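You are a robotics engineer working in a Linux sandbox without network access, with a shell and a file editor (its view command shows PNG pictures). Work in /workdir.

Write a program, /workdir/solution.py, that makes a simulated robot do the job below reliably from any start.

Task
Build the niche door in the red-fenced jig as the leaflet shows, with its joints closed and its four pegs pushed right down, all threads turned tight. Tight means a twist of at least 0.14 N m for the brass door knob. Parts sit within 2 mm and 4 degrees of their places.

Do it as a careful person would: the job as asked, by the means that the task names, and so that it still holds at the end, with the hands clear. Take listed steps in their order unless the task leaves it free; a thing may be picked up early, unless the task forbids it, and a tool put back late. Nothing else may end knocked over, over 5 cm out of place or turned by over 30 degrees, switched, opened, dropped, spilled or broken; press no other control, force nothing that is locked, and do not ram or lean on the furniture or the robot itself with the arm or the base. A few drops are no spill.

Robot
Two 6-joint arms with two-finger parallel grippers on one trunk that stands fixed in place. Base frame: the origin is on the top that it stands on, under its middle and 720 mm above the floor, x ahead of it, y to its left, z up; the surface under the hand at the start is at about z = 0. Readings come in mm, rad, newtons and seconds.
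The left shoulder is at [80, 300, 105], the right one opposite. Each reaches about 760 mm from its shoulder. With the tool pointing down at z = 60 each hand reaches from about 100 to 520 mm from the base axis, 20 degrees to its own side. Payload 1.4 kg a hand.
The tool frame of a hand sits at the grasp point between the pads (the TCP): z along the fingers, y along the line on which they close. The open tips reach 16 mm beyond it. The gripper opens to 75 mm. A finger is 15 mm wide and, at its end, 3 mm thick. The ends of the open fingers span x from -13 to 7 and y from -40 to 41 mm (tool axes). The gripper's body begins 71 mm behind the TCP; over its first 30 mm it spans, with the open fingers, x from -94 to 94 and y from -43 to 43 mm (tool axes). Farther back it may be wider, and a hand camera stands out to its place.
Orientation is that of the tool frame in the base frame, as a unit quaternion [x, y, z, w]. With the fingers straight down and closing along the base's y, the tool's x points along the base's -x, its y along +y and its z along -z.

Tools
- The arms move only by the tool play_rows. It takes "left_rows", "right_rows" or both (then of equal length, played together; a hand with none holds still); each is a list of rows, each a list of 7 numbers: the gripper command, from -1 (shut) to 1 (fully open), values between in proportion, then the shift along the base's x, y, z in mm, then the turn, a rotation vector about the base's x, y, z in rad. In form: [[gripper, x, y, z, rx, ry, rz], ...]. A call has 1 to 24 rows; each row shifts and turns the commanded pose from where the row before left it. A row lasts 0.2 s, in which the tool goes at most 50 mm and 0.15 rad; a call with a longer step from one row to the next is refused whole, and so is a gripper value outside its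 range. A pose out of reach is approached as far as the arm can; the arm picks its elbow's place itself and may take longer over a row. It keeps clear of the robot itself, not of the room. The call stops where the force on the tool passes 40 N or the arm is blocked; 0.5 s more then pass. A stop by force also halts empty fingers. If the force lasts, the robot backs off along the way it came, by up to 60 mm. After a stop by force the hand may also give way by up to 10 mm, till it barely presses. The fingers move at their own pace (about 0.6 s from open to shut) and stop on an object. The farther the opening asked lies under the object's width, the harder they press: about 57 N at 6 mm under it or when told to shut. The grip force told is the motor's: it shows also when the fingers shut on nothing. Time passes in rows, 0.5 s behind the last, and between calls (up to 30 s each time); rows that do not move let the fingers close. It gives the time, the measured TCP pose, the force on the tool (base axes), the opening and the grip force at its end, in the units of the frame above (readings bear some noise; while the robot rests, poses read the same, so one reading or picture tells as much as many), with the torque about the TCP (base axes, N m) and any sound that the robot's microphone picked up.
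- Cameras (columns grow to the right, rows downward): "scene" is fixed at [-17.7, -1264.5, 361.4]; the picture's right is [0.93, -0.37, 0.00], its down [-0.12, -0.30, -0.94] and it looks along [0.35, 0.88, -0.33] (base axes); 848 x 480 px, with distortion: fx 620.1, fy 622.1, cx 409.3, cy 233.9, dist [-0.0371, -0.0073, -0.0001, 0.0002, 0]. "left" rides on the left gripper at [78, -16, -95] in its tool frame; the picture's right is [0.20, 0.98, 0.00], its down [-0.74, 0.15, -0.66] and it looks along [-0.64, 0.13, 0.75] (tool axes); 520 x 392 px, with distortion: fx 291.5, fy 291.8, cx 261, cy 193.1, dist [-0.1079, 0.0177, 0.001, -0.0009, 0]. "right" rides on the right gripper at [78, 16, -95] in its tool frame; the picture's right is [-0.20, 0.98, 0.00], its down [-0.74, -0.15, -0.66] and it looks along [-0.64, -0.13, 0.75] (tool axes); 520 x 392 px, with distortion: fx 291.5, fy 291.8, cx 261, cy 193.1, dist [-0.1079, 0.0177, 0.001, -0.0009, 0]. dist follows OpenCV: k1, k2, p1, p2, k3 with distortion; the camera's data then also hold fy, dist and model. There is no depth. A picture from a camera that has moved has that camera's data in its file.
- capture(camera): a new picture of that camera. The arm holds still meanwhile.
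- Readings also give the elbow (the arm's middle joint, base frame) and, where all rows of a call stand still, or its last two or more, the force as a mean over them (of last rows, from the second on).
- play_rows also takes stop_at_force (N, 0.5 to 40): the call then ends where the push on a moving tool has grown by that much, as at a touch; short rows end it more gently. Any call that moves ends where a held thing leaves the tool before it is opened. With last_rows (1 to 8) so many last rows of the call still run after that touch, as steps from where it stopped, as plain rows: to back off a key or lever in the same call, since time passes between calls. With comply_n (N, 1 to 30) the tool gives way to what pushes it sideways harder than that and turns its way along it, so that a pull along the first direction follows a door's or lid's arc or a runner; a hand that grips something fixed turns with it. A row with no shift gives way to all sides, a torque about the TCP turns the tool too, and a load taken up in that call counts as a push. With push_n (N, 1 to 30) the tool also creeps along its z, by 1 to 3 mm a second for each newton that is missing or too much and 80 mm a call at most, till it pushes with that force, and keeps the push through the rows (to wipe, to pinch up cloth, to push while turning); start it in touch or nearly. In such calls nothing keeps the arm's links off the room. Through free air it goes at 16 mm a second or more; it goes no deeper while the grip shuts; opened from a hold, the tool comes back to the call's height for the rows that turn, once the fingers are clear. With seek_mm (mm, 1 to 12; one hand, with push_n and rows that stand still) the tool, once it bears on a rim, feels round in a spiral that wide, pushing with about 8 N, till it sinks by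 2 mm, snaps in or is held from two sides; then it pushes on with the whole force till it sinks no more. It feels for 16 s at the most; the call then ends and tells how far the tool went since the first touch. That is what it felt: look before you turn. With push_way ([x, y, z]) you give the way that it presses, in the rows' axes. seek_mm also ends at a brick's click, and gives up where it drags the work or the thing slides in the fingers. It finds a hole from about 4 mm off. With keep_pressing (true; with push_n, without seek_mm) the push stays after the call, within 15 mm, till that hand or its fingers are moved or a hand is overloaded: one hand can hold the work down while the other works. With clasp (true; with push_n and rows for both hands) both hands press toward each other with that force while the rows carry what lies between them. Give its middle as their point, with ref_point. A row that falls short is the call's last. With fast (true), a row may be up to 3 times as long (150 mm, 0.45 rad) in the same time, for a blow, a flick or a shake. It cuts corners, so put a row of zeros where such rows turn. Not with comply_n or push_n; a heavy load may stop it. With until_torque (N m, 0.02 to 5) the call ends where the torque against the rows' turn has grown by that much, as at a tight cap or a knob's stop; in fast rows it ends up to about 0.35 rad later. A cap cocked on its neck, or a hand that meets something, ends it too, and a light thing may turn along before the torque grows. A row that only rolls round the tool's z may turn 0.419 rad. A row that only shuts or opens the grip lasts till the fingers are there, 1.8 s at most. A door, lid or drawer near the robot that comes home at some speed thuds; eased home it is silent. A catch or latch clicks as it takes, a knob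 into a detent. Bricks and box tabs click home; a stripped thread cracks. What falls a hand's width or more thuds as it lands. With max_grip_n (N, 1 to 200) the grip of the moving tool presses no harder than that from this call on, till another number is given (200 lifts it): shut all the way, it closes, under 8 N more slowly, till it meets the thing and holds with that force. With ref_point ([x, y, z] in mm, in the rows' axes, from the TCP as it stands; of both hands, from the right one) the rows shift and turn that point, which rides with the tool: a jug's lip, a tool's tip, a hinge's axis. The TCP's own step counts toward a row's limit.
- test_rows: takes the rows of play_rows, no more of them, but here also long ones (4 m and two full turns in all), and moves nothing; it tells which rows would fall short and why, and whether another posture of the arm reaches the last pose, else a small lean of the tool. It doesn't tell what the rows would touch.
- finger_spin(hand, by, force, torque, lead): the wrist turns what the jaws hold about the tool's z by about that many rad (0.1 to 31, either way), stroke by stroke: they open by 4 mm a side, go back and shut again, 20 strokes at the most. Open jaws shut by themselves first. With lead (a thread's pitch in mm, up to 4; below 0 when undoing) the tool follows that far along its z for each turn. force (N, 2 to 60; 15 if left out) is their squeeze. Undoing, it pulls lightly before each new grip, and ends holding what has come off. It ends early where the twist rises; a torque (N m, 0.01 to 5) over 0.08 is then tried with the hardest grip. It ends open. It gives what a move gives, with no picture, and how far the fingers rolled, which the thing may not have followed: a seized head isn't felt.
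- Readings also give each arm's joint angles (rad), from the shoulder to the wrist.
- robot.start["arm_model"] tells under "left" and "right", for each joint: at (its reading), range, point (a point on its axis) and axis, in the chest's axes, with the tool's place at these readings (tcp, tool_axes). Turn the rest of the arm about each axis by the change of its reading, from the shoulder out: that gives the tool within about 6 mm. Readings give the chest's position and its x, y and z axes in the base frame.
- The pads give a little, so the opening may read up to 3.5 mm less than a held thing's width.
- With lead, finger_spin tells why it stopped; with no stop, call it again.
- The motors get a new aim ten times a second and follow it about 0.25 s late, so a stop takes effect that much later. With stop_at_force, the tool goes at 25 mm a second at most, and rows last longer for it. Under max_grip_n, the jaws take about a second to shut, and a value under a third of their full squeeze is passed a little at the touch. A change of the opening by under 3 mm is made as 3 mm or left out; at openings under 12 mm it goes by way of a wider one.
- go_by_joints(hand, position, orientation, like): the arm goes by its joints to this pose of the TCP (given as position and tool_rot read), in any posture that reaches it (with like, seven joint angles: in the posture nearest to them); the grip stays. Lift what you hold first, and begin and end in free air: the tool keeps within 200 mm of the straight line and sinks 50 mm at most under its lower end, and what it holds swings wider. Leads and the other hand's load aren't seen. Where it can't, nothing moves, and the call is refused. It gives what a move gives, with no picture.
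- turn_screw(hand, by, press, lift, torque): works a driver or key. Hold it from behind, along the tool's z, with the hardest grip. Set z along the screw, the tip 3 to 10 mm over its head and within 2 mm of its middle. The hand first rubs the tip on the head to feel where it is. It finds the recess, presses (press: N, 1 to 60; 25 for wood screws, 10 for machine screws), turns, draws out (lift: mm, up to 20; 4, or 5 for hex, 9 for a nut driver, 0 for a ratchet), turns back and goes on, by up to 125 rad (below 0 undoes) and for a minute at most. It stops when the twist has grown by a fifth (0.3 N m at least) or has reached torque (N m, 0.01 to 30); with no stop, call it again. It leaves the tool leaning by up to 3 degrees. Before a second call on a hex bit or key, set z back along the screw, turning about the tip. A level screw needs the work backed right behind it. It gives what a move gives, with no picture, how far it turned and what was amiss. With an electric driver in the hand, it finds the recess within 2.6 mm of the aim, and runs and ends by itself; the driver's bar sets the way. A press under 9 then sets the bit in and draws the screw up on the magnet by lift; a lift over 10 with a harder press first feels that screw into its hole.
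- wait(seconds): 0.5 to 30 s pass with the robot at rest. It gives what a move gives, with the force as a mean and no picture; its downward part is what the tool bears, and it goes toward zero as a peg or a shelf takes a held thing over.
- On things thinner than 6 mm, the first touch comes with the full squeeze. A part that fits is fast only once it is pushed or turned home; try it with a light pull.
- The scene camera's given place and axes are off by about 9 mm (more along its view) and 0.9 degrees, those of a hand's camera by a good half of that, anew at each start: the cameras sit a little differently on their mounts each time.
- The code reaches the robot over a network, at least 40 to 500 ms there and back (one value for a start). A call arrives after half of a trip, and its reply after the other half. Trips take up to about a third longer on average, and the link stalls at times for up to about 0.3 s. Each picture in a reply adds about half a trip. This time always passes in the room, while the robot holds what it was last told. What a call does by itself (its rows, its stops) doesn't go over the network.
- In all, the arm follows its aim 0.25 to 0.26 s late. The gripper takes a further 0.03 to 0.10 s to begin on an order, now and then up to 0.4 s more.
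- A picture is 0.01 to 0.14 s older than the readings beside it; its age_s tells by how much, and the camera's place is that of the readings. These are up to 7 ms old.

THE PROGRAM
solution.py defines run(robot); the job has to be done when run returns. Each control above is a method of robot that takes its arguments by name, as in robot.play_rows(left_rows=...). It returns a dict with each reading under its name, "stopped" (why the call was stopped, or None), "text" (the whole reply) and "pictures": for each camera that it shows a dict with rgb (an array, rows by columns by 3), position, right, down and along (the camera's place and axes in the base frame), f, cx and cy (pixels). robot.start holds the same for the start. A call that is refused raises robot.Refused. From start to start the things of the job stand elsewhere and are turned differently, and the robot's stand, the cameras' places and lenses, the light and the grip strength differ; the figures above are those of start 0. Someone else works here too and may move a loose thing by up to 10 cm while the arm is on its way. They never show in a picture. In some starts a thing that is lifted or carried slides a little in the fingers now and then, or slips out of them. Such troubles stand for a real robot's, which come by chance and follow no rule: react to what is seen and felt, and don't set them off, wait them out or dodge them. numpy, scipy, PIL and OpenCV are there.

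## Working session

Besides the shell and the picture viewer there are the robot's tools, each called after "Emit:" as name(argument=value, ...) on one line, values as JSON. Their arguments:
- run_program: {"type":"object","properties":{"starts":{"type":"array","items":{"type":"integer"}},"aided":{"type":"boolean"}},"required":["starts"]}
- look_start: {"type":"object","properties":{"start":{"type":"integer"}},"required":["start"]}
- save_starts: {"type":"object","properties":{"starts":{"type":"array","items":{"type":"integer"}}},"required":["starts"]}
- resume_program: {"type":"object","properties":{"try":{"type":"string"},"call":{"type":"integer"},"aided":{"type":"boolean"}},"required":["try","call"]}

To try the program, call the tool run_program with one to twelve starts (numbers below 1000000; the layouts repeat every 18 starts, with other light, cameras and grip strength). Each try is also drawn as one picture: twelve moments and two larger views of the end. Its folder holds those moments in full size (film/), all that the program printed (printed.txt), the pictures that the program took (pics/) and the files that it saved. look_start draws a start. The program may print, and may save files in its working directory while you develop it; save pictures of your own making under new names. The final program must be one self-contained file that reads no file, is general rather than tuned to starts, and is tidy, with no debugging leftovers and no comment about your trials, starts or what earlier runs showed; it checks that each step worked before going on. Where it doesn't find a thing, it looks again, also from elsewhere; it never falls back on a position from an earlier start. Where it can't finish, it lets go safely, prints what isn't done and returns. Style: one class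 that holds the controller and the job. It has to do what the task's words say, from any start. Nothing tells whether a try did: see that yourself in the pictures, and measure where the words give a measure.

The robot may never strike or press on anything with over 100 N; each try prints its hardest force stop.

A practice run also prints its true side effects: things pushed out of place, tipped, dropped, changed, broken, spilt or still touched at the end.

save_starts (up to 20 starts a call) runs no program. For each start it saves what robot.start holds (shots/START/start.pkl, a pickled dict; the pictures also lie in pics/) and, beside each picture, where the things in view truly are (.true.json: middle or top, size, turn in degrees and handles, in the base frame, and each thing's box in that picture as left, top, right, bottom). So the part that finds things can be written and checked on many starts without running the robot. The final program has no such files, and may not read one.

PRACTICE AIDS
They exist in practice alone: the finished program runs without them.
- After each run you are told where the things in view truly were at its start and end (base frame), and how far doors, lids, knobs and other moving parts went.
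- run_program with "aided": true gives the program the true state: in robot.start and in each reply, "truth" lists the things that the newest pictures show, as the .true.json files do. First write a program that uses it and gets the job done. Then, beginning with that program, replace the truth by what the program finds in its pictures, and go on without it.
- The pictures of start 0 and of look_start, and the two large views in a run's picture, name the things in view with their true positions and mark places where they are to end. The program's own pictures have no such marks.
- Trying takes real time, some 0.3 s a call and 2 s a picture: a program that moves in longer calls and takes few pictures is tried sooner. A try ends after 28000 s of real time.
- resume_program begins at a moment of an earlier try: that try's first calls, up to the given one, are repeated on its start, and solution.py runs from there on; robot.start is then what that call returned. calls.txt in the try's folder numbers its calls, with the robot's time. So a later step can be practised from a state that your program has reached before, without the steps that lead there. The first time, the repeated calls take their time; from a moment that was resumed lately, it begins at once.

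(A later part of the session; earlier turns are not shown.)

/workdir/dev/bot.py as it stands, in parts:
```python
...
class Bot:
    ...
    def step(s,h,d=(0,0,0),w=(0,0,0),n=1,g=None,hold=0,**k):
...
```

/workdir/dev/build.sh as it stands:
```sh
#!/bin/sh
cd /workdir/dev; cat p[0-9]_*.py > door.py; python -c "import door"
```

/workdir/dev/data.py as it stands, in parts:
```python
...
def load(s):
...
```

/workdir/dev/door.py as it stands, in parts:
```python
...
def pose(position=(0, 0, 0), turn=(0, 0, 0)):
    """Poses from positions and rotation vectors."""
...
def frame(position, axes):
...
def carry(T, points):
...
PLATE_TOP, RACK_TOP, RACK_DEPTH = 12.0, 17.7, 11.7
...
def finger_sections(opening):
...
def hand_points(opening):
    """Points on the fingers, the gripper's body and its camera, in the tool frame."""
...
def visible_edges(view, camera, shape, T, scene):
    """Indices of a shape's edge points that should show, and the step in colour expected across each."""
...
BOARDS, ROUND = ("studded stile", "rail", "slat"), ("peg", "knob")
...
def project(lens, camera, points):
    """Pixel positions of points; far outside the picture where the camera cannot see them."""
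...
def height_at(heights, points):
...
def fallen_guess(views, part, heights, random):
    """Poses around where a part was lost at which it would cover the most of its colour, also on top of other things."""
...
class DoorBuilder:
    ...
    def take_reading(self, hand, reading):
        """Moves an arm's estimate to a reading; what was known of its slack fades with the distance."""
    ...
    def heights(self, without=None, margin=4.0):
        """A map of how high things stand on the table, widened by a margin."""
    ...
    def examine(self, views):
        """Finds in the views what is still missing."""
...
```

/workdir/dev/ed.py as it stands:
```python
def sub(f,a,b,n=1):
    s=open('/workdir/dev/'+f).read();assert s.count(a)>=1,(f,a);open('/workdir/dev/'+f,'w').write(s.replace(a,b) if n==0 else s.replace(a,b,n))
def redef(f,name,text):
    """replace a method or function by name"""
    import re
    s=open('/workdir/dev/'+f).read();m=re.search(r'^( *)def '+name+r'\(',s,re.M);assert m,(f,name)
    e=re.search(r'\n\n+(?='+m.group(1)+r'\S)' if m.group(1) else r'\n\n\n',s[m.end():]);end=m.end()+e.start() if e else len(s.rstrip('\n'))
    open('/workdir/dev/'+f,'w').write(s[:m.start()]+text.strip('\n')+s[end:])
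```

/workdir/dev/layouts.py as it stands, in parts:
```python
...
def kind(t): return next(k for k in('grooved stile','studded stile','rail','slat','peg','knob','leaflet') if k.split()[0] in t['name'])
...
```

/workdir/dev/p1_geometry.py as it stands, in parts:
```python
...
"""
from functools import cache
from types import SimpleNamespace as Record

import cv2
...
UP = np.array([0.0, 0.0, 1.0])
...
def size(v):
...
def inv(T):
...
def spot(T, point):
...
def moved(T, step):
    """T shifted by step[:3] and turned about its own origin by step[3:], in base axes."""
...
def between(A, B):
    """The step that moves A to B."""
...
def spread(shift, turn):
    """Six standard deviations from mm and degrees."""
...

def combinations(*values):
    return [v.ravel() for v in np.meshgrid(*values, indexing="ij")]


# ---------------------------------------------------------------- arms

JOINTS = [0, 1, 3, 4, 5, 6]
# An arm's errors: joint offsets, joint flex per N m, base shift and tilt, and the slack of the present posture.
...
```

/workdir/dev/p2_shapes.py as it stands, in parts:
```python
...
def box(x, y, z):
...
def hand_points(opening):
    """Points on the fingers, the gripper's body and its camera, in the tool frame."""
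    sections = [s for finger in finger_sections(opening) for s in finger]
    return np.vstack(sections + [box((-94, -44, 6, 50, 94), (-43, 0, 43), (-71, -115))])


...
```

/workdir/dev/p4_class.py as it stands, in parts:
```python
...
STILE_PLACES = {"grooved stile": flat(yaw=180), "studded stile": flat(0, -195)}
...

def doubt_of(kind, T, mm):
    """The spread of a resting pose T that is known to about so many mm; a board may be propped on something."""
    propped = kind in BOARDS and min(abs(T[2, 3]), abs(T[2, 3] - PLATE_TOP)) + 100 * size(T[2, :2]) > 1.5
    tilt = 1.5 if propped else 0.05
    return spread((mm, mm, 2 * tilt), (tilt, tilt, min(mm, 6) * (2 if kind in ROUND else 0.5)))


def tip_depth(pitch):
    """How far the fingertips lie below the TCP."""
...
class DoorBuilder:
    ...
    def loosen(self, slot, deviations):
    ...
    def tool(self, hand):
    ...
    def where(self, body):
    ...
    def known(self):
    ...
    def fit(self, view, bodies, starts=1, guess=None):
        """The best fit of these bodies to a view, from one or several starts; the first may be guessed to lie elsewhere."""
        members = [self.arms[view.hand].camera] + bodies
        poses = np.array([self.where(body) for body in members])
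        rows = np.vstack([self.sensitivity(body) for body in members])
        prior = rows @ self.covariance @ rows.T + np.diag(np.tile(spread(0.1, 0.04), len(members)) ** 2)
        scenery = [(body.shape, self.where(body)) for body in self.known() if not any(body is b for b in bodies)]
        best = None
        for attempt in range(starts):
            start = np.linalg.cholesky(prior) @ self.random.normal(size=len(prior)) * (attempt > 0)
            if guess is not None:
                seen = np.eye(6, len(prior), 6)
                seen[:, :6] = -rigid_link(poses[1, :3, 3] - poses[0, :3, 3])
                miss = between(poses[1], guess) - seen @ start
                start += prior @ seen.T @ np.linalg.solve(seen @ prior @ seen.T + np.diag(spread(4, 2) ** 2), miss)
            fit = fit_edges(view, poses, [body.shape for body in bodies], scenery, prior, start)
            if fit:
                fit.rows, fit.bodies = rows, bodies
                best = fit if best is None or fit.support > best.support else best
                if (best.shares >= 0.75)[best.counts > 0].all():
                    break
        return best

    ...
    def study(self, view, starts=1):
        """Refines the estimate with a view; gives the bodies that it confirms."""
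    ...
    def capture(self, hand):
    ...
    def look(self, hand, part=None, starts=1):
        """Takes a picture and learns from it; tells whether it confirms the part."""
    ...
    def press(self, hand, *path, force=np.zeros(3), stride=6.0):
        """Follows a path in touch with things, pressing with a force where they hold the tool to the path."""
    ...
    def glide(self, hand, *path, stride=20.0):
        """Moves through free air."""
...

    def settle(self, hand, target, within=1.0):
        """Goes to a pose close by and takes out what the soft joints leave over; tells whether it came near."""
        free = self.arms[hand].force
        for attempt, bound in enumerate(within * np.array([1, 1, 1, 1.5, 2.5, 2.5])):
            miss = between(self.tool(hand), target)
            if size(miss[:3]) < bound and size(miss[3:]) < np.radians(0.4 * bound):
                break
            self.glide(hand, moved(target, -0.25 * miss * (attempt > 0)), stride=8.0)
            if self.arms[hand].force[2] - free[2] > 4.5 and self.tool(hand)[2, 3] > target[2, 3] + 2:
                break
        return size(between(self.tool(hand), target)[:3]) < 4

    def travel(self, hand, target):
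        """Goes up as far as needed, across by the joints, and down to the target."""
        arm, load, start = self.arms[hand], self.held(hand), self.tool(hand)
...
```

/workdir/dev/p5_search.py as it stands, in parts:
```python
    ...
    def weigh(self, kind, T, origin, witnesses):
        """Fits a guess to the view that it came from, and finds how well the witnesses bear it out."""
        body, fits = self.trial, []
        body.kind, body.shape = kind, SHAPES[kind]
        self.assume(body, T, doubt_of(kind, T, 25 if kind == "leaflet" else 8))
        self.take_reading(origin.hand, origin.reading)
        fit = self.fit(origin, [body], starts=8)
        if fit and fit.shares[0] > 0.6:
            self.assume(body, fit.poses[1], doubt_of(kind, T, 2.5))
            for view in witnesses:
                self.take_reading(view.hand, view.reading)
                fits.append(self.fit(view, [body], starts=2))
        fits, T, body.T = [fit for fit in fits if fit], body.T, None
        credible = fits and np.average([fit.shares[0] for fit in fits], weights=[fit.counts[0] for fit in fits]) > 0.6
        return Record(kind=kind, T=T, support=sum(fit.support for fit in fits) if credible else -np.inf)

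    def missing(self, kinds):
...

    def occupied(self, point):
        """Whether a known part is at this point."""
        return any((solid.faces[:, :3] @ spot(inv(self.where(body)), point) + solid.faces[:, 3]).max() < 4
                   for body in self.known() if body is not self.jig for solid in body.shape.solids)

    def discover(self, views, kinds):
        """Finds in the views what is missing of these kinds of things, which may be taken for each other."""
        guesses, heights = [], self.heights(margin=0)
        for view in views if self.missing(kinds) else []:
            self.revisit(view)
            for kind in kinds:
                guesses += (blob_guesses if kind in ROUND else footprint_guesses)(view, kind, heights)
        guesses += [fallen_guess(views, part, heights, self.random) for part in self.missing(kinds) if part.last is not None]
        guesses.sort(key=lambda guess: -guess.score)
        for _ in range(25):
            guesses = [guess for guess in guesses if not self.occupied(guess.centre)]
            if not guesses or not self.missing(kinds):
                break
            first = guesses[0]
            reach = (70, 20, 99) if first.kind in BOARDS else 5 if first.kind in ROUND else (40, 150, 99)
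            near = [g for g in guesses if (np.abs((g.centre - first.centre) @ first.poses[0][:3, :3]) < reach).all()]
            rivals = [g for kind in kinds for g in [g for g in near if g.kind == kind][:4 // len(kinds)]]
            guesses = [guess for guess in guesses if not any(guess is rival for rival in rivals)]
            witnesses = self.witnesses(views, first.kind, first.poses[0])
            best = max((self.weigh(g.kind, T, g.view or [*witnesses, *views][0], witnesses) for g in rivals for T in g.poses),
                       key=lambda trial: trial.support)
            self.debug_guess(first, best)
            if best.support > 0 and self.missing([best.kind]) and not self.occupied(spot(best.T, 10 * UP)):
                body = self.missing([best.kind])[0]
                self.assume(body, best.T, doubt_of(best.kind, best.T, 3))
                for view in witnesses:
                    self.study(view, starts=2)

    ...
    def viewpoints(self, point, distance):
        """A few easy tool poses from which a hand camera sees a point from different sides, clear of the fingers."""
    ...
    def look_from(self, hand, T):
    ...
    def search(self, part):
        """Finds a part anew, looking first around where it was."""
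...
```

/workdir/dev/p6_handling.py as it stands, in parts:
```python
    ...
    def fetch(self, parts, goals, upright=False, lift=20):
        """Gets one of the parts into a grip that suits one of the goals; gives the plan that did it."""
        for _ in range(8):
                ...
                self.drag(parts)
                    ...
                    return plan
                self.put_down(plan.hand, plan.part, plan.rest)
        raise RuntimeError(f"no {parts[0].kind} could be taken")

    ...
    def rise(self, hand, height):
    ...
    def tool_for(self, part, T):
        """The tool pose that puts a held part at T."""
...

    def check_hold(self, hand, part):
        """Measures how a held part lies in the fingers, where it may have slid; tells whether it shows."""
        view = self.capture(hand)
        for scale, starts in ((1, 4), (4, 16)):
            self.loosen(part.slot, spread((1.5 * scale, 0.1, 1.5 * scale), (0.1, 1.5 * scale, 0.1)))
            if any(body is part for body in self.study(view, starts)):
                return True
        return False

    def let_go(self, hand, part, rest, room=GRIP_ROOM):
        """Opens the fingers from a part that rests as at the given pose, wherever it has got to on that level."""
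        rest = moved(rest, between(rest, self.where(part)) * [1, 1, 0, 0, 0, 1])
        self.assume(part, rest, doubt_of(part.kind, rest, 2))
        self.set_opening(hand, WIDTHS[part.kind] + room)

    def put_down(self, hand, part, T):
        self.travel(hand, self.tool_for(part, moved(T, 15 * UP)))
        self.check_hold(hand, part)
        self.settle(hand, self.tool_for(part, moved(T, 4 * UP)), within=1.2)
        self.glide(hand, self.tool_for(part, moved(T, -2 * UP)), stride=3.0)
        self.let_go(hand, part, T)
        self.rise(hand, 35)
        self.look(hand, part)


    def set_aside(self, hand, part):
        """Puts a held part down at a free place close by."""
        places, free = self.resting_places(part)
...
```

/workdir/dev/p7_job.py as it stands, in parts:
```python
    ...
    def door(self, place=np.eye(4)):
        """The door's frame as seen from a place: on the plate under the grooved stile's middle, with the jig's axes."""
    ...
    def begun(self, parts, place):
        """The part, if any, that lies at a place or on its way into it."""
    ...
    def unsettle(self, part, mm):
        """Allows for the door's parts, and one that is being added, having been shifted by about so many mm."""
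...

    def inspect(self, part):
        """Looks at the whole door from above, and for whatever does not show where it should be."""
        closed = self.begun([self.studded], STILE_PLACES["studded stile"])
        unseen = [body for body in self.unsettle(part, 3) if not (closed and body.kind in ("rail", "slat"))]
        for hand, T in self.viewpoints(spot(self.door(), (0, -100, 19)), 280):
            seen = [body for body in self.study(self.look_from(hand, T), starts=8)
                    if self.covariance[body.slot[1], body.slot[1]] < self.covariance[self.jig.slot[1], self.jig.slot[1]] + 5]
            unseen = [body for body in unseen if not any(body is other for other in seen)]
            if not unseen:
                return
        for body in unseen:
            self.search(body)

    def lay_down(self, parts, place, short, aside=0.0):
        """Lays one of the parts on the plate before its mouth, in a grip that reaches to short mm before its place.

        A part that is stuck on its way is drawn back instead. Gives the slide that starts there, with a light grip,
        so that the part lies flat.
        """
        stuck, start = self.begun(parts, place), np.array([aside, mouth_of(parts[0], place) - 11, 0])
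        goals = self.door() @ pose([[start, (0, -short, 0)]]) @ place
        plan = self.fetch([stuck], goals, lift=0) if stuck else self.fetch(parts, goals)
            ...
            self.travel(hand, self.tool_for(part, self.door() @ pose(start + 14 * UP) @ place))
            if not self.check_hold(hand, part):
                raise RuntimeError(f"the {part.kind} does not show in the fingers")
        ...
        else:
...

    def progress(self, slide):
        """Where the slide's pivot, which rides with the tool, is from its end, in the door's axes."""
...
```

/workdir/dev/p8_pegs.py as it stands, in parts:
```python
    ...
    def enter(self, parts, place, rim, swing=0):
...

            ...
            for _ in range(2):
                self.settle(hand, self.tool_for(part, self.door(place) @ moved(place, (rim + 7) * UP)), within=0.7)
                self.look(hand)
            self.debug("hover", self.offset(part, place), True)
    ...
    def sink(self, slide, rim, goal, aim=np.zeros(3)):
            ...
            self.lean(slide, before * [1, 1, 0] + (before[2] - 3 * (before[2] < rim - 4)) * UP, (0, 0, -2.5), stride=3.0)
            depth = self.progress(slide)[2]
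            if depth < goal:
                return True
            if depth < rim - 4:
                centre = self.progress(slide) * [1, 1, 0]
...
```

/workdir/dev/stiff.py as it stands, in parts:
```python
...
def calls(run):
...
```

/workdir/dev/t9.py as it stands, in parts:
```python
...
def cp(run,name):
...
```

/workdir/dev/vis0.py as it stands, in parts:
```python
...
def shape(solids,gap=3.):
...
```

View /workdir/out/a.png

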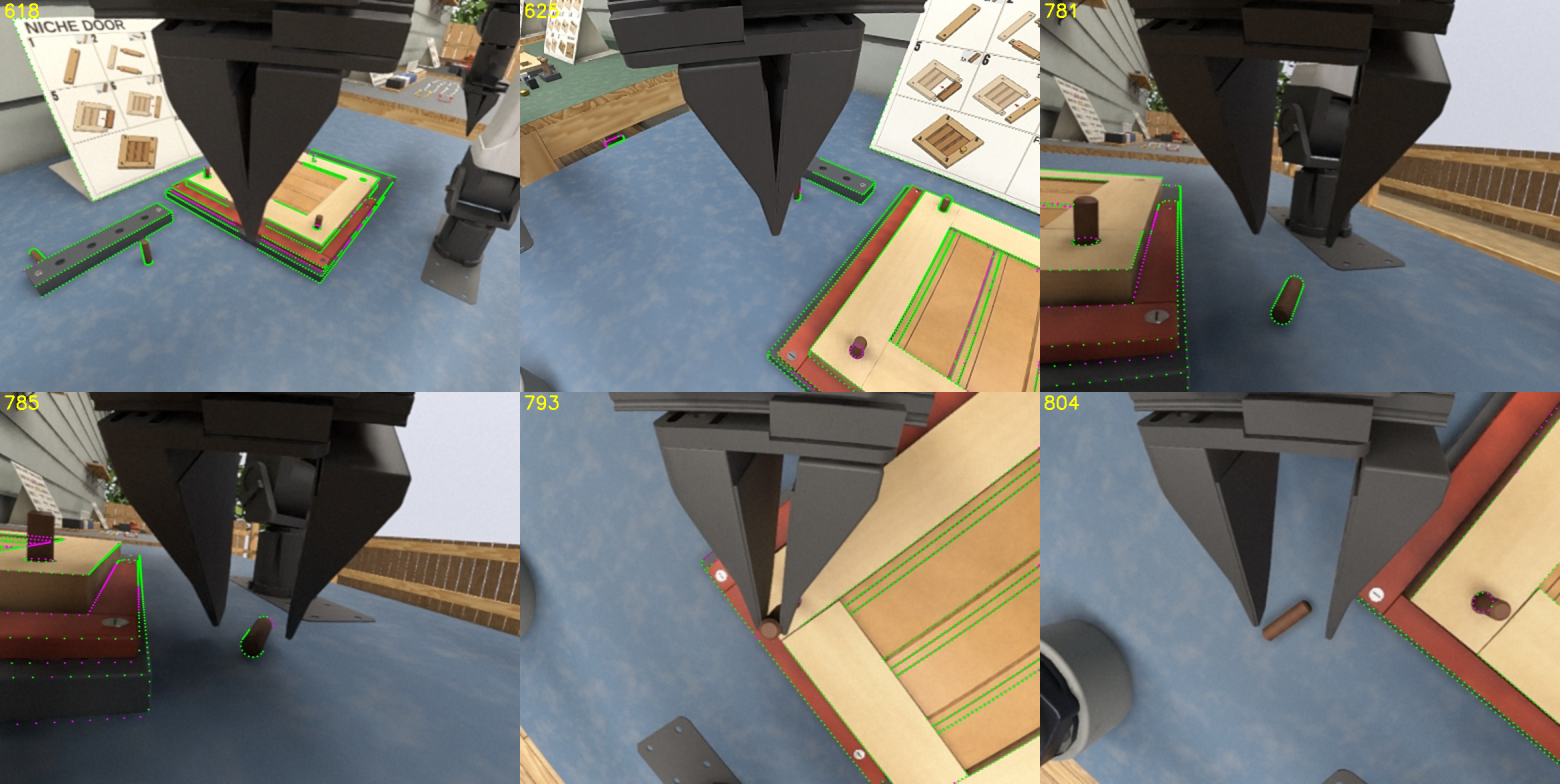

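```bash
cd /workdir/dev; export OMP_NUM_THREADS=1 OPENBLAS_NUM_THREADS=1; python lt.py 029_start17 800 806 peg | grep -v "^weak" | cut -c1-170; cat t20.py; python - <<'E'
from ed import *
redef('p4_class.py','settle','''    def settle(self, hand, target, within=1.0):
        """Goes to a pose close by and takes out what the soft joints leave over; tells whether it came near."""
        free = self.arms[hand].force
        for attempt, bound in enumerate(within * np.array([1, 1, 1, 1.5, 2.5, 2.5])):
            miss = between(self.tool(hand), target)
            if size(miss[:3]) < bound and size(miss[3:]) < np.radians(0.4 * bound):
                break
            self.glide(hand, moved(target, -0.25 * miss * (attempt > 0)), stride=8.0)
            left = between(self.tool(hand), target)
            if self.arms[hand].force[2] - free[2] > 4.5 and left[2] < -2:
                self.glide(hand, moved(self.tool(hand), -left[:3]))
                return size(left[:3]) < 4
        return size(between(self.tool(hand), target)[:3]) < 4
''')
redef('p4_class.py','doubt_of','''def doubt_of(kind, T, mm):
    """The spread of a resting pose T known to about so many mm; a board may be propped up, a peg sunk in a hole."""
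    if kind in ROUND:
        return spread((mm, mm, 2.5 if T[2, 3] > PLATE_TOP + 1 and T[2, 2] > 0.9 else 0.1), (0.05, 0.05, 2 * min(mm, 6)))
    propped = kind in BOARDS and min(abs(T[2, 3]), abs(T[2, 3] - PLATE_TOP)) + 100 * size(T[2, :2]) > 1.5
    tilt = 1.5 if propped else 0.05
    return spread((mm, mm, 2 * tilt), (tilt, tilt, min(mm, 6) / 2))
''')
redef('p5_search.py','occupied','''    def occupied(self, kind, point):
        """Whether a known part is at this point; pegs and the knob may sit within a board."""
        return any((solid.faces[:, :3] @ spot(inv(self.where(body)), point) + solid.faces[:, 3]).max() < 4
                   for body in self.known() if body is not self.jig and (kind not in ROUND or body.kind in ROUND)
                   for solid in body.shape.solids)

    def seats(self, part):
        """The poses close to where a round part was lost at which it would sit, more or less deep, in a seat."""
        places = [self.door(step.place) @ step.place for step in self.steps if step.parts[0].kind == part.kind]
        return [moved(T, lift * UP) for T in places if part.kind in ROUND and size((T - part.last)[:2, 3]) < 60
                for lift in (0, 5, 10)]
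''')
sub('p5_search.py','''        guesses += [fallen_guess(views, part, heights, self.random) for part in self.missing(kinds) if part.last is not None]
''','''        for part in self.missing(kinds):
            if part.last is not None:
                guesses.append(fallen_guess(views, part, heights, self.random))
                guesses[-1].poses += self.seats(part)
''')
sub('p5_search.py','not self.occupied(guess.centre)]','guess.view is None or not self.occupied(guess.kind, guess.centre)]')
sub('p5_search.py','not self.occupied(spot(best.T, 10 * UP))','not self.occupied(best.kind, spot(best.T, 10 * UP))')
sub('p5_search.py','''        credible = fits and np.average([fit.shares[0] for fit in fits], weights=[fit.counts[0] for fit in fits]) > 0.6
        return Record(kind=kind, T=T, support=sum(fit.support for fit in fits) if credible else -np.inf)''','''        share = fits and np.average([fit.shares[0] for fit in fits], weights=[fit.counts[0] for fit in fits])
        credible = fits and share > 0.6
        return Record(kind=kind, T=T, support=sum(fit.support for fit in fits) if credible else -np.inf, share=share, n=len(fits))''')
redef('p7_job.py','inspect','''    def inspect(self, part):
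        """Looks at the door from above, then at each part that has not shown, and searches for it if need be."""
        closed = self.begun([self.studded], STILE_PLACES["studded stile"])
        unseen = [body for body in self.unsettle(part, 3) if not (closed and body.kind in ("rail", "slat"))]
        vantages, target = islice(self.viewpoints(spot(self.door(), (0, -100, 19)), 280), 1), None
        while unseen:
            for hand, T in vantages:
                shown = self.study(self.look_from(hand, T), starts=8)
                unseen = [body for body in unseen if not (among(body, shown) and self.pinned(body))]
                if not among(target, unseen):
                    break
            if among(target, unseen):
                self.search(unseen.pop(0))
            if unseen:
                target = unseen[0]
                vantages = self.viewpoints(spot(target.T, 19 * UP), 250)

    def pinned(self, body):
        """Whether the pictures have fixed how far a part is slid into the jig."""
        return self.covariance[body.slot[1], body.slot[1]] < self.covariance[self.jig.slot[1], self.jig.slot[1]] + 5
''')
sub('p1_geometry.py','from functools import cache\n','from functools import cache\nfrom itertools import islice\n')
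sub('p1_geometry.py','''def combinations(*values):
    return [v.ravel() for v in np.meshgrid(*values, indexing="ij")]
''','''def combinations(*values):
    return [v.ravel() for v in np.meshgrid(*values, indexing="ij")]


def among(record, records):
    return any(record is other for other in records)
''')
sub('p4_class.py','if not any(body is b for b in bodies)]','if not among(body, bodies)]')
sub('p5_search.py','if not any(guess is rival for rival in rivals)]','if not among(guess, rivals)]')
redef('p6_handling.py','check_hold','''    def check_hold(self, hand, part):
        """Measures how a held part lies in the fingers, where it may have slid; False if it should show and does not."""
        view, T = self.capture(hand), self.where(part)
        if len(visible_edges(view, self.where(self.arms[hand].camera), part.shape, T, [(part.shape, T)])[0]) < 12:
            self.study(view)
            return True
        for scale, starts in ((1, 4), (4, 16)):
            self.loosen(part.slot, spread((1.5 * scale, 0.1, 1.5 * scale), (0.1, 1.5 * scale, 0.1)))
            if among(part, self.study(view, starts)):
                return True
        return False
''')
redef('p6_handling.py','put_down','''    def put_down(self, hand, part, T):
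        self.travel(hand, self.tool_for(part, moved(T, 15 * UP)))
        self.check_hold(hand, part)
        self.settle(hand, self.tool_for(part, moved(T, 4 * UP)), within=1.2)
        for push in (1, 2, 3.5):
            self.press(hand, self.tool_for(part, T), force=-push * UP, stride=3.0)
            if self.where(part)[2, 3] < T[2, 3] + 0.3:
                break
        self.let_go(hand, part, T)
        self.rise(hand, 35)
        self.look(hand, part)
''')
sub('p8_pegs.py','''                self.settle(hand, self.tool_for(part, self.door(place) @ moved(place, (rim + 7) * UP)), within=0.7)
''','''                if not self.settle(hand, self.tool_for(part, self.door(place) @ moved(place, (rim + 7) * UP)), within=0.7):
                    raise RuntimeError(f"the {part.kind} does not get to its seat")
''')
sub('p8_pegs.py','''            depth = self.progress(slide)[2]
            if depth < goal:
                return True
''','''            depth, astray = self.progress(slide)[2], size(self.progress(slide)[:2]) > 6
            if depth < goal or astray or depth > rim + 5:
                return depth < goal and not astray
''')
E
sed -i 's/^\n\n\n    def set_aside/\n\n    def set_aside/' p6_handling.py; ./build.sh; grep -n "for body in self.study" p*.py
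```

```text
#800 l n1 F[3.1 -1. 0.1] w7.8  T: peg[484,88,5]-87t90 peg[175,-109,21]17t180 peg[236,-176,32]17 peg[443,-173,32]-162
#801 l n2 F[1. 0.2 2.9] w7.8  T: peg[175,-109,22]17t179
#802 l n1 {max_grip_n: 200} F[0.3 0.2 2.6] w30.0  T: peg[155,-104,5]75t90
#803 l n3 F[1.5 -1.7 0.5] w30.0
#804 look l dtool [0.26 -0.31 0.27 -0.09 -0.05 -0.08] [(jig,87,0.94),(groo,52,0.81),(rail,26,1.0)]
#805 l n3 F[0.1 0.3 -0.9] w30.0
#806 l n24 F[1.8 0.2 0.6] w30.0
"""survey quality over saved runs"""
from data import *
import time,multiprocessing as mp
from t3 import report
from tr import truths
def job(run):
    t0=time.time()
    if isinstance(run,int):
        b,V,T=offline(run);V=[v for i,v in enumerate(V) if i%17<11]
    else:
        b,V=run_views(run);V=V[:22];s=run.split('start')[-1];T=load(int(s)%18+18)[2]
    b.examine(V);t=time.time()-t0;Q={h:[] for h in HANDS}
    for v in V:
        b.take_reading(v.hand,v.reading);f=b.fit(v,[b.jig]) if b.jig.T is not None else None
        if f and f.counts[0]>100: Q[v.hand].append((f.support,f.counts[0]))
    print(run,[round(float(np.sum(q,0)[0]/np.sum(q,0)[1]),2) if q else None for q in Q.values()],report(b,T),'%.0fs'%t,flush=True)
if __name__=='__main__':
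    S=[int(a) if a.isdigit() else a for a in sys.argv[1:]] or ['027_start12','027_start1','027_start2','027_start17','025_start3','025_start4']+list(range(18,36))
    mp.Pool(2).map(job,S,1)
p4_class.py:215:        return any(part is None or body is part for body in self.study(self.capture(hand), starts))
```

```bash
cd /workdir/dev; export OMP_NUM_THREADS=1 OPENBLAS_NUM_THREADS=1; python - <<'E'
from ed import *
sub('p2_shapes.py','''    return np.vstack(sections + [box((-94, -44, 6, 50, 94), (-43, 0, 43), (-71, -115))])''','''    return np.vstack(sections + [box((-98, -80, -62, -44, 6, 50, 66, 82, 98), np.linspace(-47, 47, 7), (-67,)),
                                 box((-98, 98), (-47, 0, 47), (-115,))])''')
sub('p2_shapes.py','"""Points on the fingers, the gripper\'s body and its camera, in the tool frame."""','"""Points on the fingers and, with a margin, on the gripper\'s body and its camera, in the tool frame."""')
sub('p4_class.py','return any(part is None or body is part for body in self.study(self.capture(hand), starts))','return among(part, self.study(self.capture(hand), starts))')
sub('t20.py',"    b.examine(V);t=","    G=[];b.debug_guess=lambda g,t:G.append((t.kind[0],round(float(t.share),2),round(t.support),t.n)) if t.support>0 and t.kind in ROUND else None\n    b.examine(V);t=")
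sub('t20.py',"'%.0fs'%t,flush","str(G).replace(' ','').replace(\"'\",''),'%.0fs'%t,flush")
sub('t20.py',"['027_start12','027_start1','027_start2','027_start17','025_start3','025_start4']","['028_start12','028_start1','028_start14','028_start17']")
E
./build.sh; grep -n "self.look(hand)" p*.py; python t14.py 0 1 10 12 14 17; timeout 570 python t20.py 2>&1 | cut -c1-260
```

```text
p7_job.py:93:            self.look(hand)
p7_job.py:237:        self.look(hand)
p8_pegs.py:22:                self.look(hand)
1 R R29R R R R28 R R R R40 R47 R
0 R R R R R R R L R R40 R40R
10 R R R LR LR R R L R32 L40 NONE[array([ 680., -480.,  -40.])]
12 R35!6 RR L L L RL L L L L RL
17 R R35R R R LR R R R R LR40 RR
14 R R R LR LR NONE[array([ 592., -640.,   32.])] R L R R40 R
028_start1 [0.47, 0.75] 1.2 [3, 3] [] [(p,0.97,113,4),(k,0.84,55,4),(p,0.98,89,4),(p,0.92,99,4),(p,0.98,84,4)] 55s
028_start12 [0.47, 0.47] 2.6 [3, 3] [] [(k,0.81,50,4),(p,0.93,68,3),(p,0.99,102,4),(p,1.0,85,4),(p,0.95,70,4)] 56s
028_start17 [0.44, 0.71] 1.4 [3, 3] [] [(p,1.0,115,4),(p,1.0,132,4),(p,0.99,102,4),(p,1.0,98,4),(p,1.0,36,3),(p,1.0,48,3),(p,1.0,47,3),(k,0.89,64,4)] 56s
028_start14 [0.55, 0.75] 1.5 [3, 3] [] [(p,0.91,52,4),(p,0.91,53,4),(p,0.94,24,2),(p,0.9,32,3),(p,0.97,100,4),(k,0.85,43,4),(p,1.0,112,4)] 58s
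18 [0.51, 0.62] 2.2 [3, 3] [] [(p,0.83,59,4),(p,1.0,140,4),(p,0.99,104,4),(p,0.95,106,4),(k,0.8,36,4)] 51s
19 [0.58, 0.76] 1.2 [3, 3] [] [(p,1.0,128,4),(k,0.8,55,4),(p,1.0,119,4),(p,0.94,129,4),(p,1.0,138,4)] 53s
20 [0.57, 0.52] 1.8 [3, 3] [] [(p,1.0,85,4),(k,0.85,35,4),(p,0.98,113,4),(p,1.0,68,4),(p,0.94,89,4),(p,0.98,105,4)] 54s
21 [0.54, 0.7] 1.4 [3, 3] [] [(p,1.0,103,4),(p,0.92,85,4),(p,1.0,79,4),(k,0.88,63,4),(p,1.0,65,4),(p,1.0,122,4)] 61s
22 [0.74, 0.74] 2.0 [3, 3] [] [(p,0.98,90,4),(p,1.0,122,4),(p,1.0,112,4),(k,0.92,82,4),(p,1.0,119,4)] 50s
23 [0.41, 0.6] 2.0 [3, 3] [] [(k,0.92,41,2),(p,0.87,43,3),(p,0.89,66,4),(p,0.92,60,4),(p,0.94,77,4)] 61s
24 [0.64, 0.74] 1.6 [3, 3] [] [(k,0.77,38,4),(p,0.88,68,4),(p,0.89,42,4),(p,0.88,42,4),(p,0.9,76,4),(p,0.9,74,4)] 60s
25 [0.55, 0.63] 1.7 [3, 3] [] [(p,0.98,79,4),(p,1.0,73,4),(k,0.84,50,4),(p,0.97,49,4),(p,0.99,99,4),(p,0.99,56,4),(p,0.97,107,4)] 49s
26 [0.67, 0.76] 2.0 [3, 3] [] [(p,0.96,69,4),(k,0.88,72,4),(p,0.98,65,4),(p,0.97,61,4),(p,0.94,77,4),(p,0.94,83,4)] 56s
27 [0.69, 0.55] 1.6 [3, 3] [] [(k,0.84,56,4),(p,0.91,91,4),(p,0.97,84,4),(p,0.99,96,4),(p,1.0,121,4)] 54s
28 [0.37, 0.49] 2.2 [3, 3] [] [(p,0.91,68,4),(p,0.86,64,4),(p,0.96,112,4),(k,0.82,25,3),(p,0.83,59,4)] 59s
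29 [0.66, 0.58] 3.5 [3, 0] ['no slat'] [(p,0.96,102,4),(p,1.0,94,4),(p,0.96,69,4),(p,1.0,125,4),(p,1.0,138,4),(p,0.97,78,4),(k,0.88,13,1)] 51s
31 [0.41, 0.59] 1.5 [3, 3] [] [(k,0.77,43,4),(p,0.89,50,4),(p,0.88,65,4),(p,0.94,77,4),(p,0.95,78,4)] 55s
30 [0.47, 0.45] 3.1 [3, 3] [] [(k,0.83,51,4),(p,0.89,49,3),(p,0.98,89,4),(p,0.99,78,4),(p,0.76,54,4)] 56s
32 [0.5, 0.73] 1.4 [3, 3] [] [(p,0.88,46,4),(p,0.91,49,4),(p,0.94,28,2),(p,0.95,90,4),(k,0.88,63,4),(p,0.99,94,4)] 50s
33 [0.65, 0.6] 1.9 [3, 3] [] [(p,0.98,70,3),(p,0.97,48,2),(k,0.82,34,4),(p,1.0,122,4),(p,1.0,122,4)] 50s
```

```bash
cd /workdir/dev; export OMP_NUM_THREADS=1 OPENBLAS_NUM_THREADS=1; cat > t24.py <<'E'
from t9 import *
b,view=cp('029_start17','peg2_5');f=open('../runs/029_start17/calls.pkl','rb')
while 1:
    try:n,name,k,r=pickle.load(f)
    except EOFError:break
    if n in(797,798,799,800,801,802):
        b.take_reading('left',r);T=b.tool('left');P=carry(T,hand_points(8));H=b.heights(margin=0);c=P[:,2]-height_at(H,P);i=np.argsort(c)[:4]
        print(n,six(T).round(),np.array(r['left_joint angles']),r['left_ft_force'],r['left_torque'],r['left_elbow']);print('   ',[(hand_points(8)[j].round().tolist(),P[j].round().tolist(),round(c[j],1)) for j in i], spot(T,b.arms['left'].wrist).round())
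print(b.arms['left'].limits.T)
E
python t24.py; grep "^#\(79[5-9]\|80[0-2]\) t" ../runs/029_start17/log.txt | tr -s ' '
```

```text
797 [ 179. -105.   40. -179.  -50. -150.] [0.92 0.72 0.   1.55 0.96 0.68 1.37] [0.1, 0.7, -0.3] [0.0, 0.0, 0.01] [177.7, 146.0, 303.1]
    [([-98.0, 47.0, -67.0], [255.0, -7.0, 7.0], np.float64(7.3)), ([-98.0, 31.0, -67.0], [263.0, -20.0, 7.0], np.float64(7.4)), ([-98.0, 16.0, -67.0], [271.0, -34.0, 7.0], np.float64(7.5)), ([-98.0, 0.0, -67.0], [278.0, -48.0, 8.0], np.float64(7.6))] [314. -26. 113.]
798 [ 179. -106.   39. -179.  -50. -150.] [0.92 0.72 0.   1.55 0.96 0.68 1.37] [-0.4, 0.5, 0.2] [0.01, 0.01, 0.01] [179.0, 145.0, 303.0]
    [([-98.0, 47.0, -67.0], [255.0, -8.0, 6.0], np.float64(5.9)), ([-98.0, 31.0, -67.0], [263.0, -21.0, 6.0], np.float64(6.1)), ([-98.0, 16.0, -67.0], [271.0, -35.0, 6.0], np.float64(6.2)), ([-98.0, 0.0, -67.0], [278.0, -48.0, 6.0], np.float64(6.3))] [314. -27. 111.]
799 [ 178. -103.   37.  179.  -50. -150.] [0.92 0.73 0.   1.54 0.98 0.68 1.36] [-0.8, 0.3, -0.5] [-0.01, 0.0, 0.03] [179.9, 143.9, 301.0]
    [([-98.0, -47.0, -67.0], [300.0, -87.0, 4.0], np.float64(4.4)), ([-98.0, -31.0, -67.0], [293.0, -73.0, 5.0], np.float64(4.6)), ([-98.0, -16.0, -67.0], [285.0, -60.0, 5.0], np.float64(4.7)), ([-98.0, 0.0, -67.0], [277.0, -46.0, 5.0], np.float64(4.9))] [314. -26. 110.]
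800 [ 179. -105.   37.  180.  -50. -150.] [0.92 0.73 0.   1.54 0.97 0.68 1.37] [3.1, -1.0, 0.1] [0.0, -0.02, 0.03] [179.1, 144.0, 302.1]
    [([-98.0, -47.0, -67.0], [301.0, -88.0, 5.0], np.float64(5.3)), ([-98.0, -31.0, -67.0], [293.0, -75.0, 5.0], np.float64(5.4)), ([-98.0, -16.0, -67.0], [286.0, -61.0, 5.0], np.float64(5.4)), ([-98.0, 0.0, -67.0], [278.0, -48.0, 5.0], np.float64(5.4))] [314. -27. 111.]
801 [ 179. -105.   37. -180.  -50. -150.] [0.92 0.73 0.   1.54 0.97 0.68 1.37] [1.0, 0.2, 2.9] [0.11, -0.32, 0.07] [179.9, 144.0, 302.0]
    [([-98.0, 47.0, -67.0], [255.0, -7.0, 4.0], np.float64(4.5)), ([-98.0, 31.0, -67.0], [262.0, -20.0, 5.0], np.float64(4.5)), ([-98.0, 16.0, -67.0], [270.0, -34.0, 5.0], np.float64(4.6)), ([-98.0, 0.0, -67.0], [278.0, -47.0, 5.0], np.float64(4.6))] [314. -26. 110.]
802 [ 179. -104.   37.  180.  -50. -150.] [0.92 0.73 0.   1.54 0.97 0.68 1.37] [0.3, 0.2, 2.6] [0.1, -0.28, 0.07] [179.9, 144.0, 302.0]
    [([-98.0, -47.0, -67.0], [302.0, -88.0, 5.0], np.float64(4.7)), ([-98.0, -31.0, -67.0], [294.0, -74.0, 5.0], np.float64(4.7)), ([-98.0, -16.0, -67.0], [286.0, -61.0, 5.0], np.float64(4.7)), ([-98.0, 0.0, -67.0], [278.0, -47.0, 5.0], np.float64(4.8))] [314. -26. 110.]
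[[-2.58 -1.54  0.54 -1.54  0.03 -2.06]
 [ 3.02  2.06  3.05  1.54  3.11  2.06]]
#795 t1700.1 l n7 g-1.00 d[-58.1 62.06 -65.38 -0.33 -0.53 -14.3 ] -> [ 181.8 -110.4 63.2] F[ 1.6 -0.2 0.8] w7.8 
#797 t1703.6 l n3 g-1.00 d[ -3.51 -0.27 -17.08 0.63 0.06 -0.52] -> [ 178.9 -111.1 47.8] F[ 0.1 0.7 -0.3] w7.8 
#798 t1704.8 l n1 g-1.00 d[-0.3 0.37 -1.25 0.22 0.09 -0.08] -> [ 178.9 -111.9 46.6] F[-0.4 0.5 0.2] w7.8 
#799 t1705.9 l n1 g-1.00 d[-0.29 0.98 -0.35 0.29 0.1 -0.12] -> [ 177.4 -109.3 45.3] F[-0.8 0.3 -0.5] w7.8 
#800 t1707.0 l n1 g-1.00 d[ 0.88 -0.96 0.66 -0.31 -0.37 0.25] -> [ 178. -110.9 45.2] F[ 3.1 -1. 0.1] w7.8 
#801 t1708.4 l n2 g-1.00 d[ 0.53 0.25 -5.07 -0.23 0.03 0.16] -> [ 178.6 -110.9 45.1] F[1. 0.2 2.9] w7.8 
#802 t1709.7 l n1 g-0.20 d[0. 0. 0. 0. 0. 0.] {'max_grip_n': 200} -> [ 178.7 -110.8 45.1] F[0.3 0.2 2.6] w30.0 
```

```bash
cd /workdir/dev; export OMP_NUM_THREADS=1 OPENBLAS_NUM_THREADS=1; cat > t25.py <<'E'
from data import *
ims=[]
for s in (18,21,24):
    st=pickle.load(open(f'/workdir/shots/{s}/start.pkl','rb'));p=st['pictures']['scene'];cam=frame(p['position'],[p['right'],p['down'],p['along']])
    T=pose(st['right_position'],Rotation.from_quat(st['right_tool_rot']).as_rotvec())
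    c=project(p,cam,carry(T,[(0,0,-90)]))[0].astype(int);k=4;R=65
    im=cv2.resize(np.clip((np.pad(p['rgb'],((R,R),(R,R),(0,0)))[c[1]:c[1]+2*R,c[0]:c[0]+2*R]/255.)**.6*255,0,255).astype(np.uint8),None,fx=k,fy=k,interpolation=cv2.INTER_CUBIC)
    for P,col in((box((-94,94),(-43,43),(-71,-101)),(255,0,0)),(np.vstack([x for f in finger_sections(75) for x in f]),(0,255,0))):
        for u in (project(p,cam,carry(T,P))-c+R+.5)*k: cv2.circle(im,tuple(u.astype(int)),2,col,-1)
    ims.append(im);print(s,p['position'],p['along'])
cv2.imwrite('/workdir/out/a.png',np.hstack(ims)[:,:,::-1])
E
python t25.py
```

```text
Traceback (most recent call last):
  File "/workdir/dev/t25.py", line 4, in <module>
    st=pickle.load(open(f'/workdir/shots/{s}/start.pkl','rb'));p=st['pictures']['scene'];cam=frame(p['position'],[p['right'],p['down'],p['along']])
                   ~~~~^^^^^^^^^^^^^^^^^^^^^^^^^^^^^^^^^^^^^^
FileNotFoundError: [Errno 2] No such file or directory: '/workdir/shots/18/start.pkl'
```

View /workdir/out/a.png

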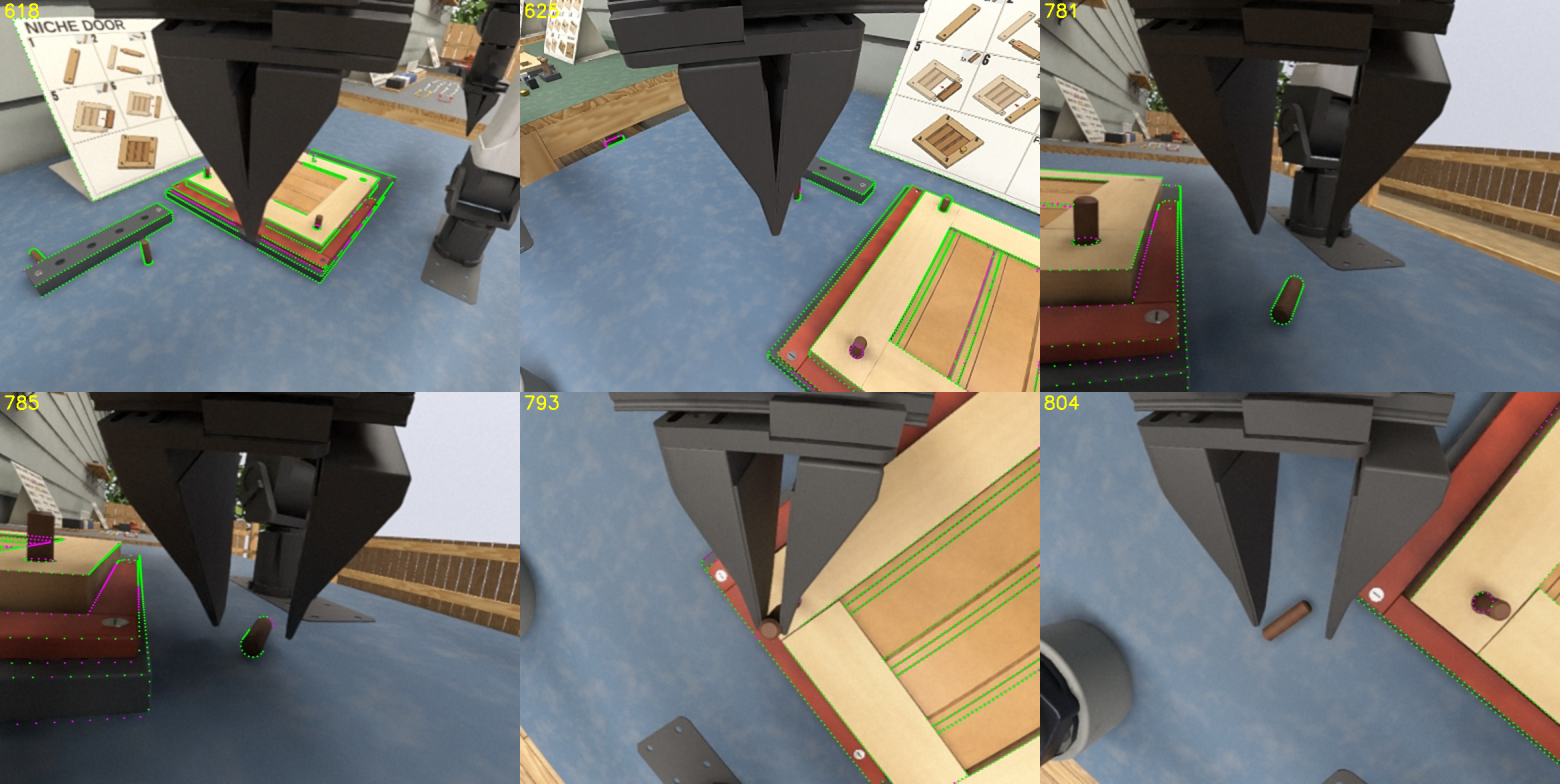

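```bash
cd /workdir; ls; ls dev; wc -l dev/p*.py dev/door.py; cat dev/wrapper.py; cat dev/build.sh; ls shots
```

```text
dev
out
pics
runs
shots
solution.py
start0
__pycache__
bot.py
build.sh
c1.py
c2.py
data.py
dbg.py
devbot.py
door.py
ed.py
edgestat.py
entries.py
fing.pkl
fing.py
geo.py
geo2.py
geo3.py
grid.py
jigobs.pkl
kerr.py
kin.py
layouts.py
list.py
lt.py
mont.py
p1_geometry.py
p2_shapes.py
p3_vision.py
p4_class.py
p5_search.py
p6_handling.py
p7_job.py
p8_pegs.py
p9_run.py
partobs.pkl
resume.sh
sheet.py
show.py
stiff.py
t1.py
t10.py
t11.py
t12.py
t13.py
t14.py
t15.py
t16.py
t17.py
t18.py
t19.py
t2.py
t20.py
t21.py
t22.py
t23.py
t24.py
t25.py
t3.py
t4.py
t5.py
t6.py
t7.py
t8.py
t9.py
tr.py
vis0.py
wrapper.py
   220 dev/p1_geometry.py
   126 dev/p2_shapes.py
   320 dev/p3_vision.py
   326 dev/p4_class.py
   195 dev/p5_search.py
   236 dev/p6_handling.py
   258 dev/p7_job.py
   118 dev/p8_pegs.py
    98 dev/p9_run.py
  1897 dev/door.py
  3794 total
import sys
sys.path.insert(0,'/workdir/dev')
from devbot import *
def run(robot):
    b=Dev(robot)
    try: b.run()
    except Exception: b.tell(traceback.format_exc()[-600:])
#!/bin/sh
cd /workdir/dev; cat p[0-9]_*.py > door.py; python -c "import door"
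0
1
10
11
12
13
14
15
16
17
2
3
4
5
6
7
8
9
```

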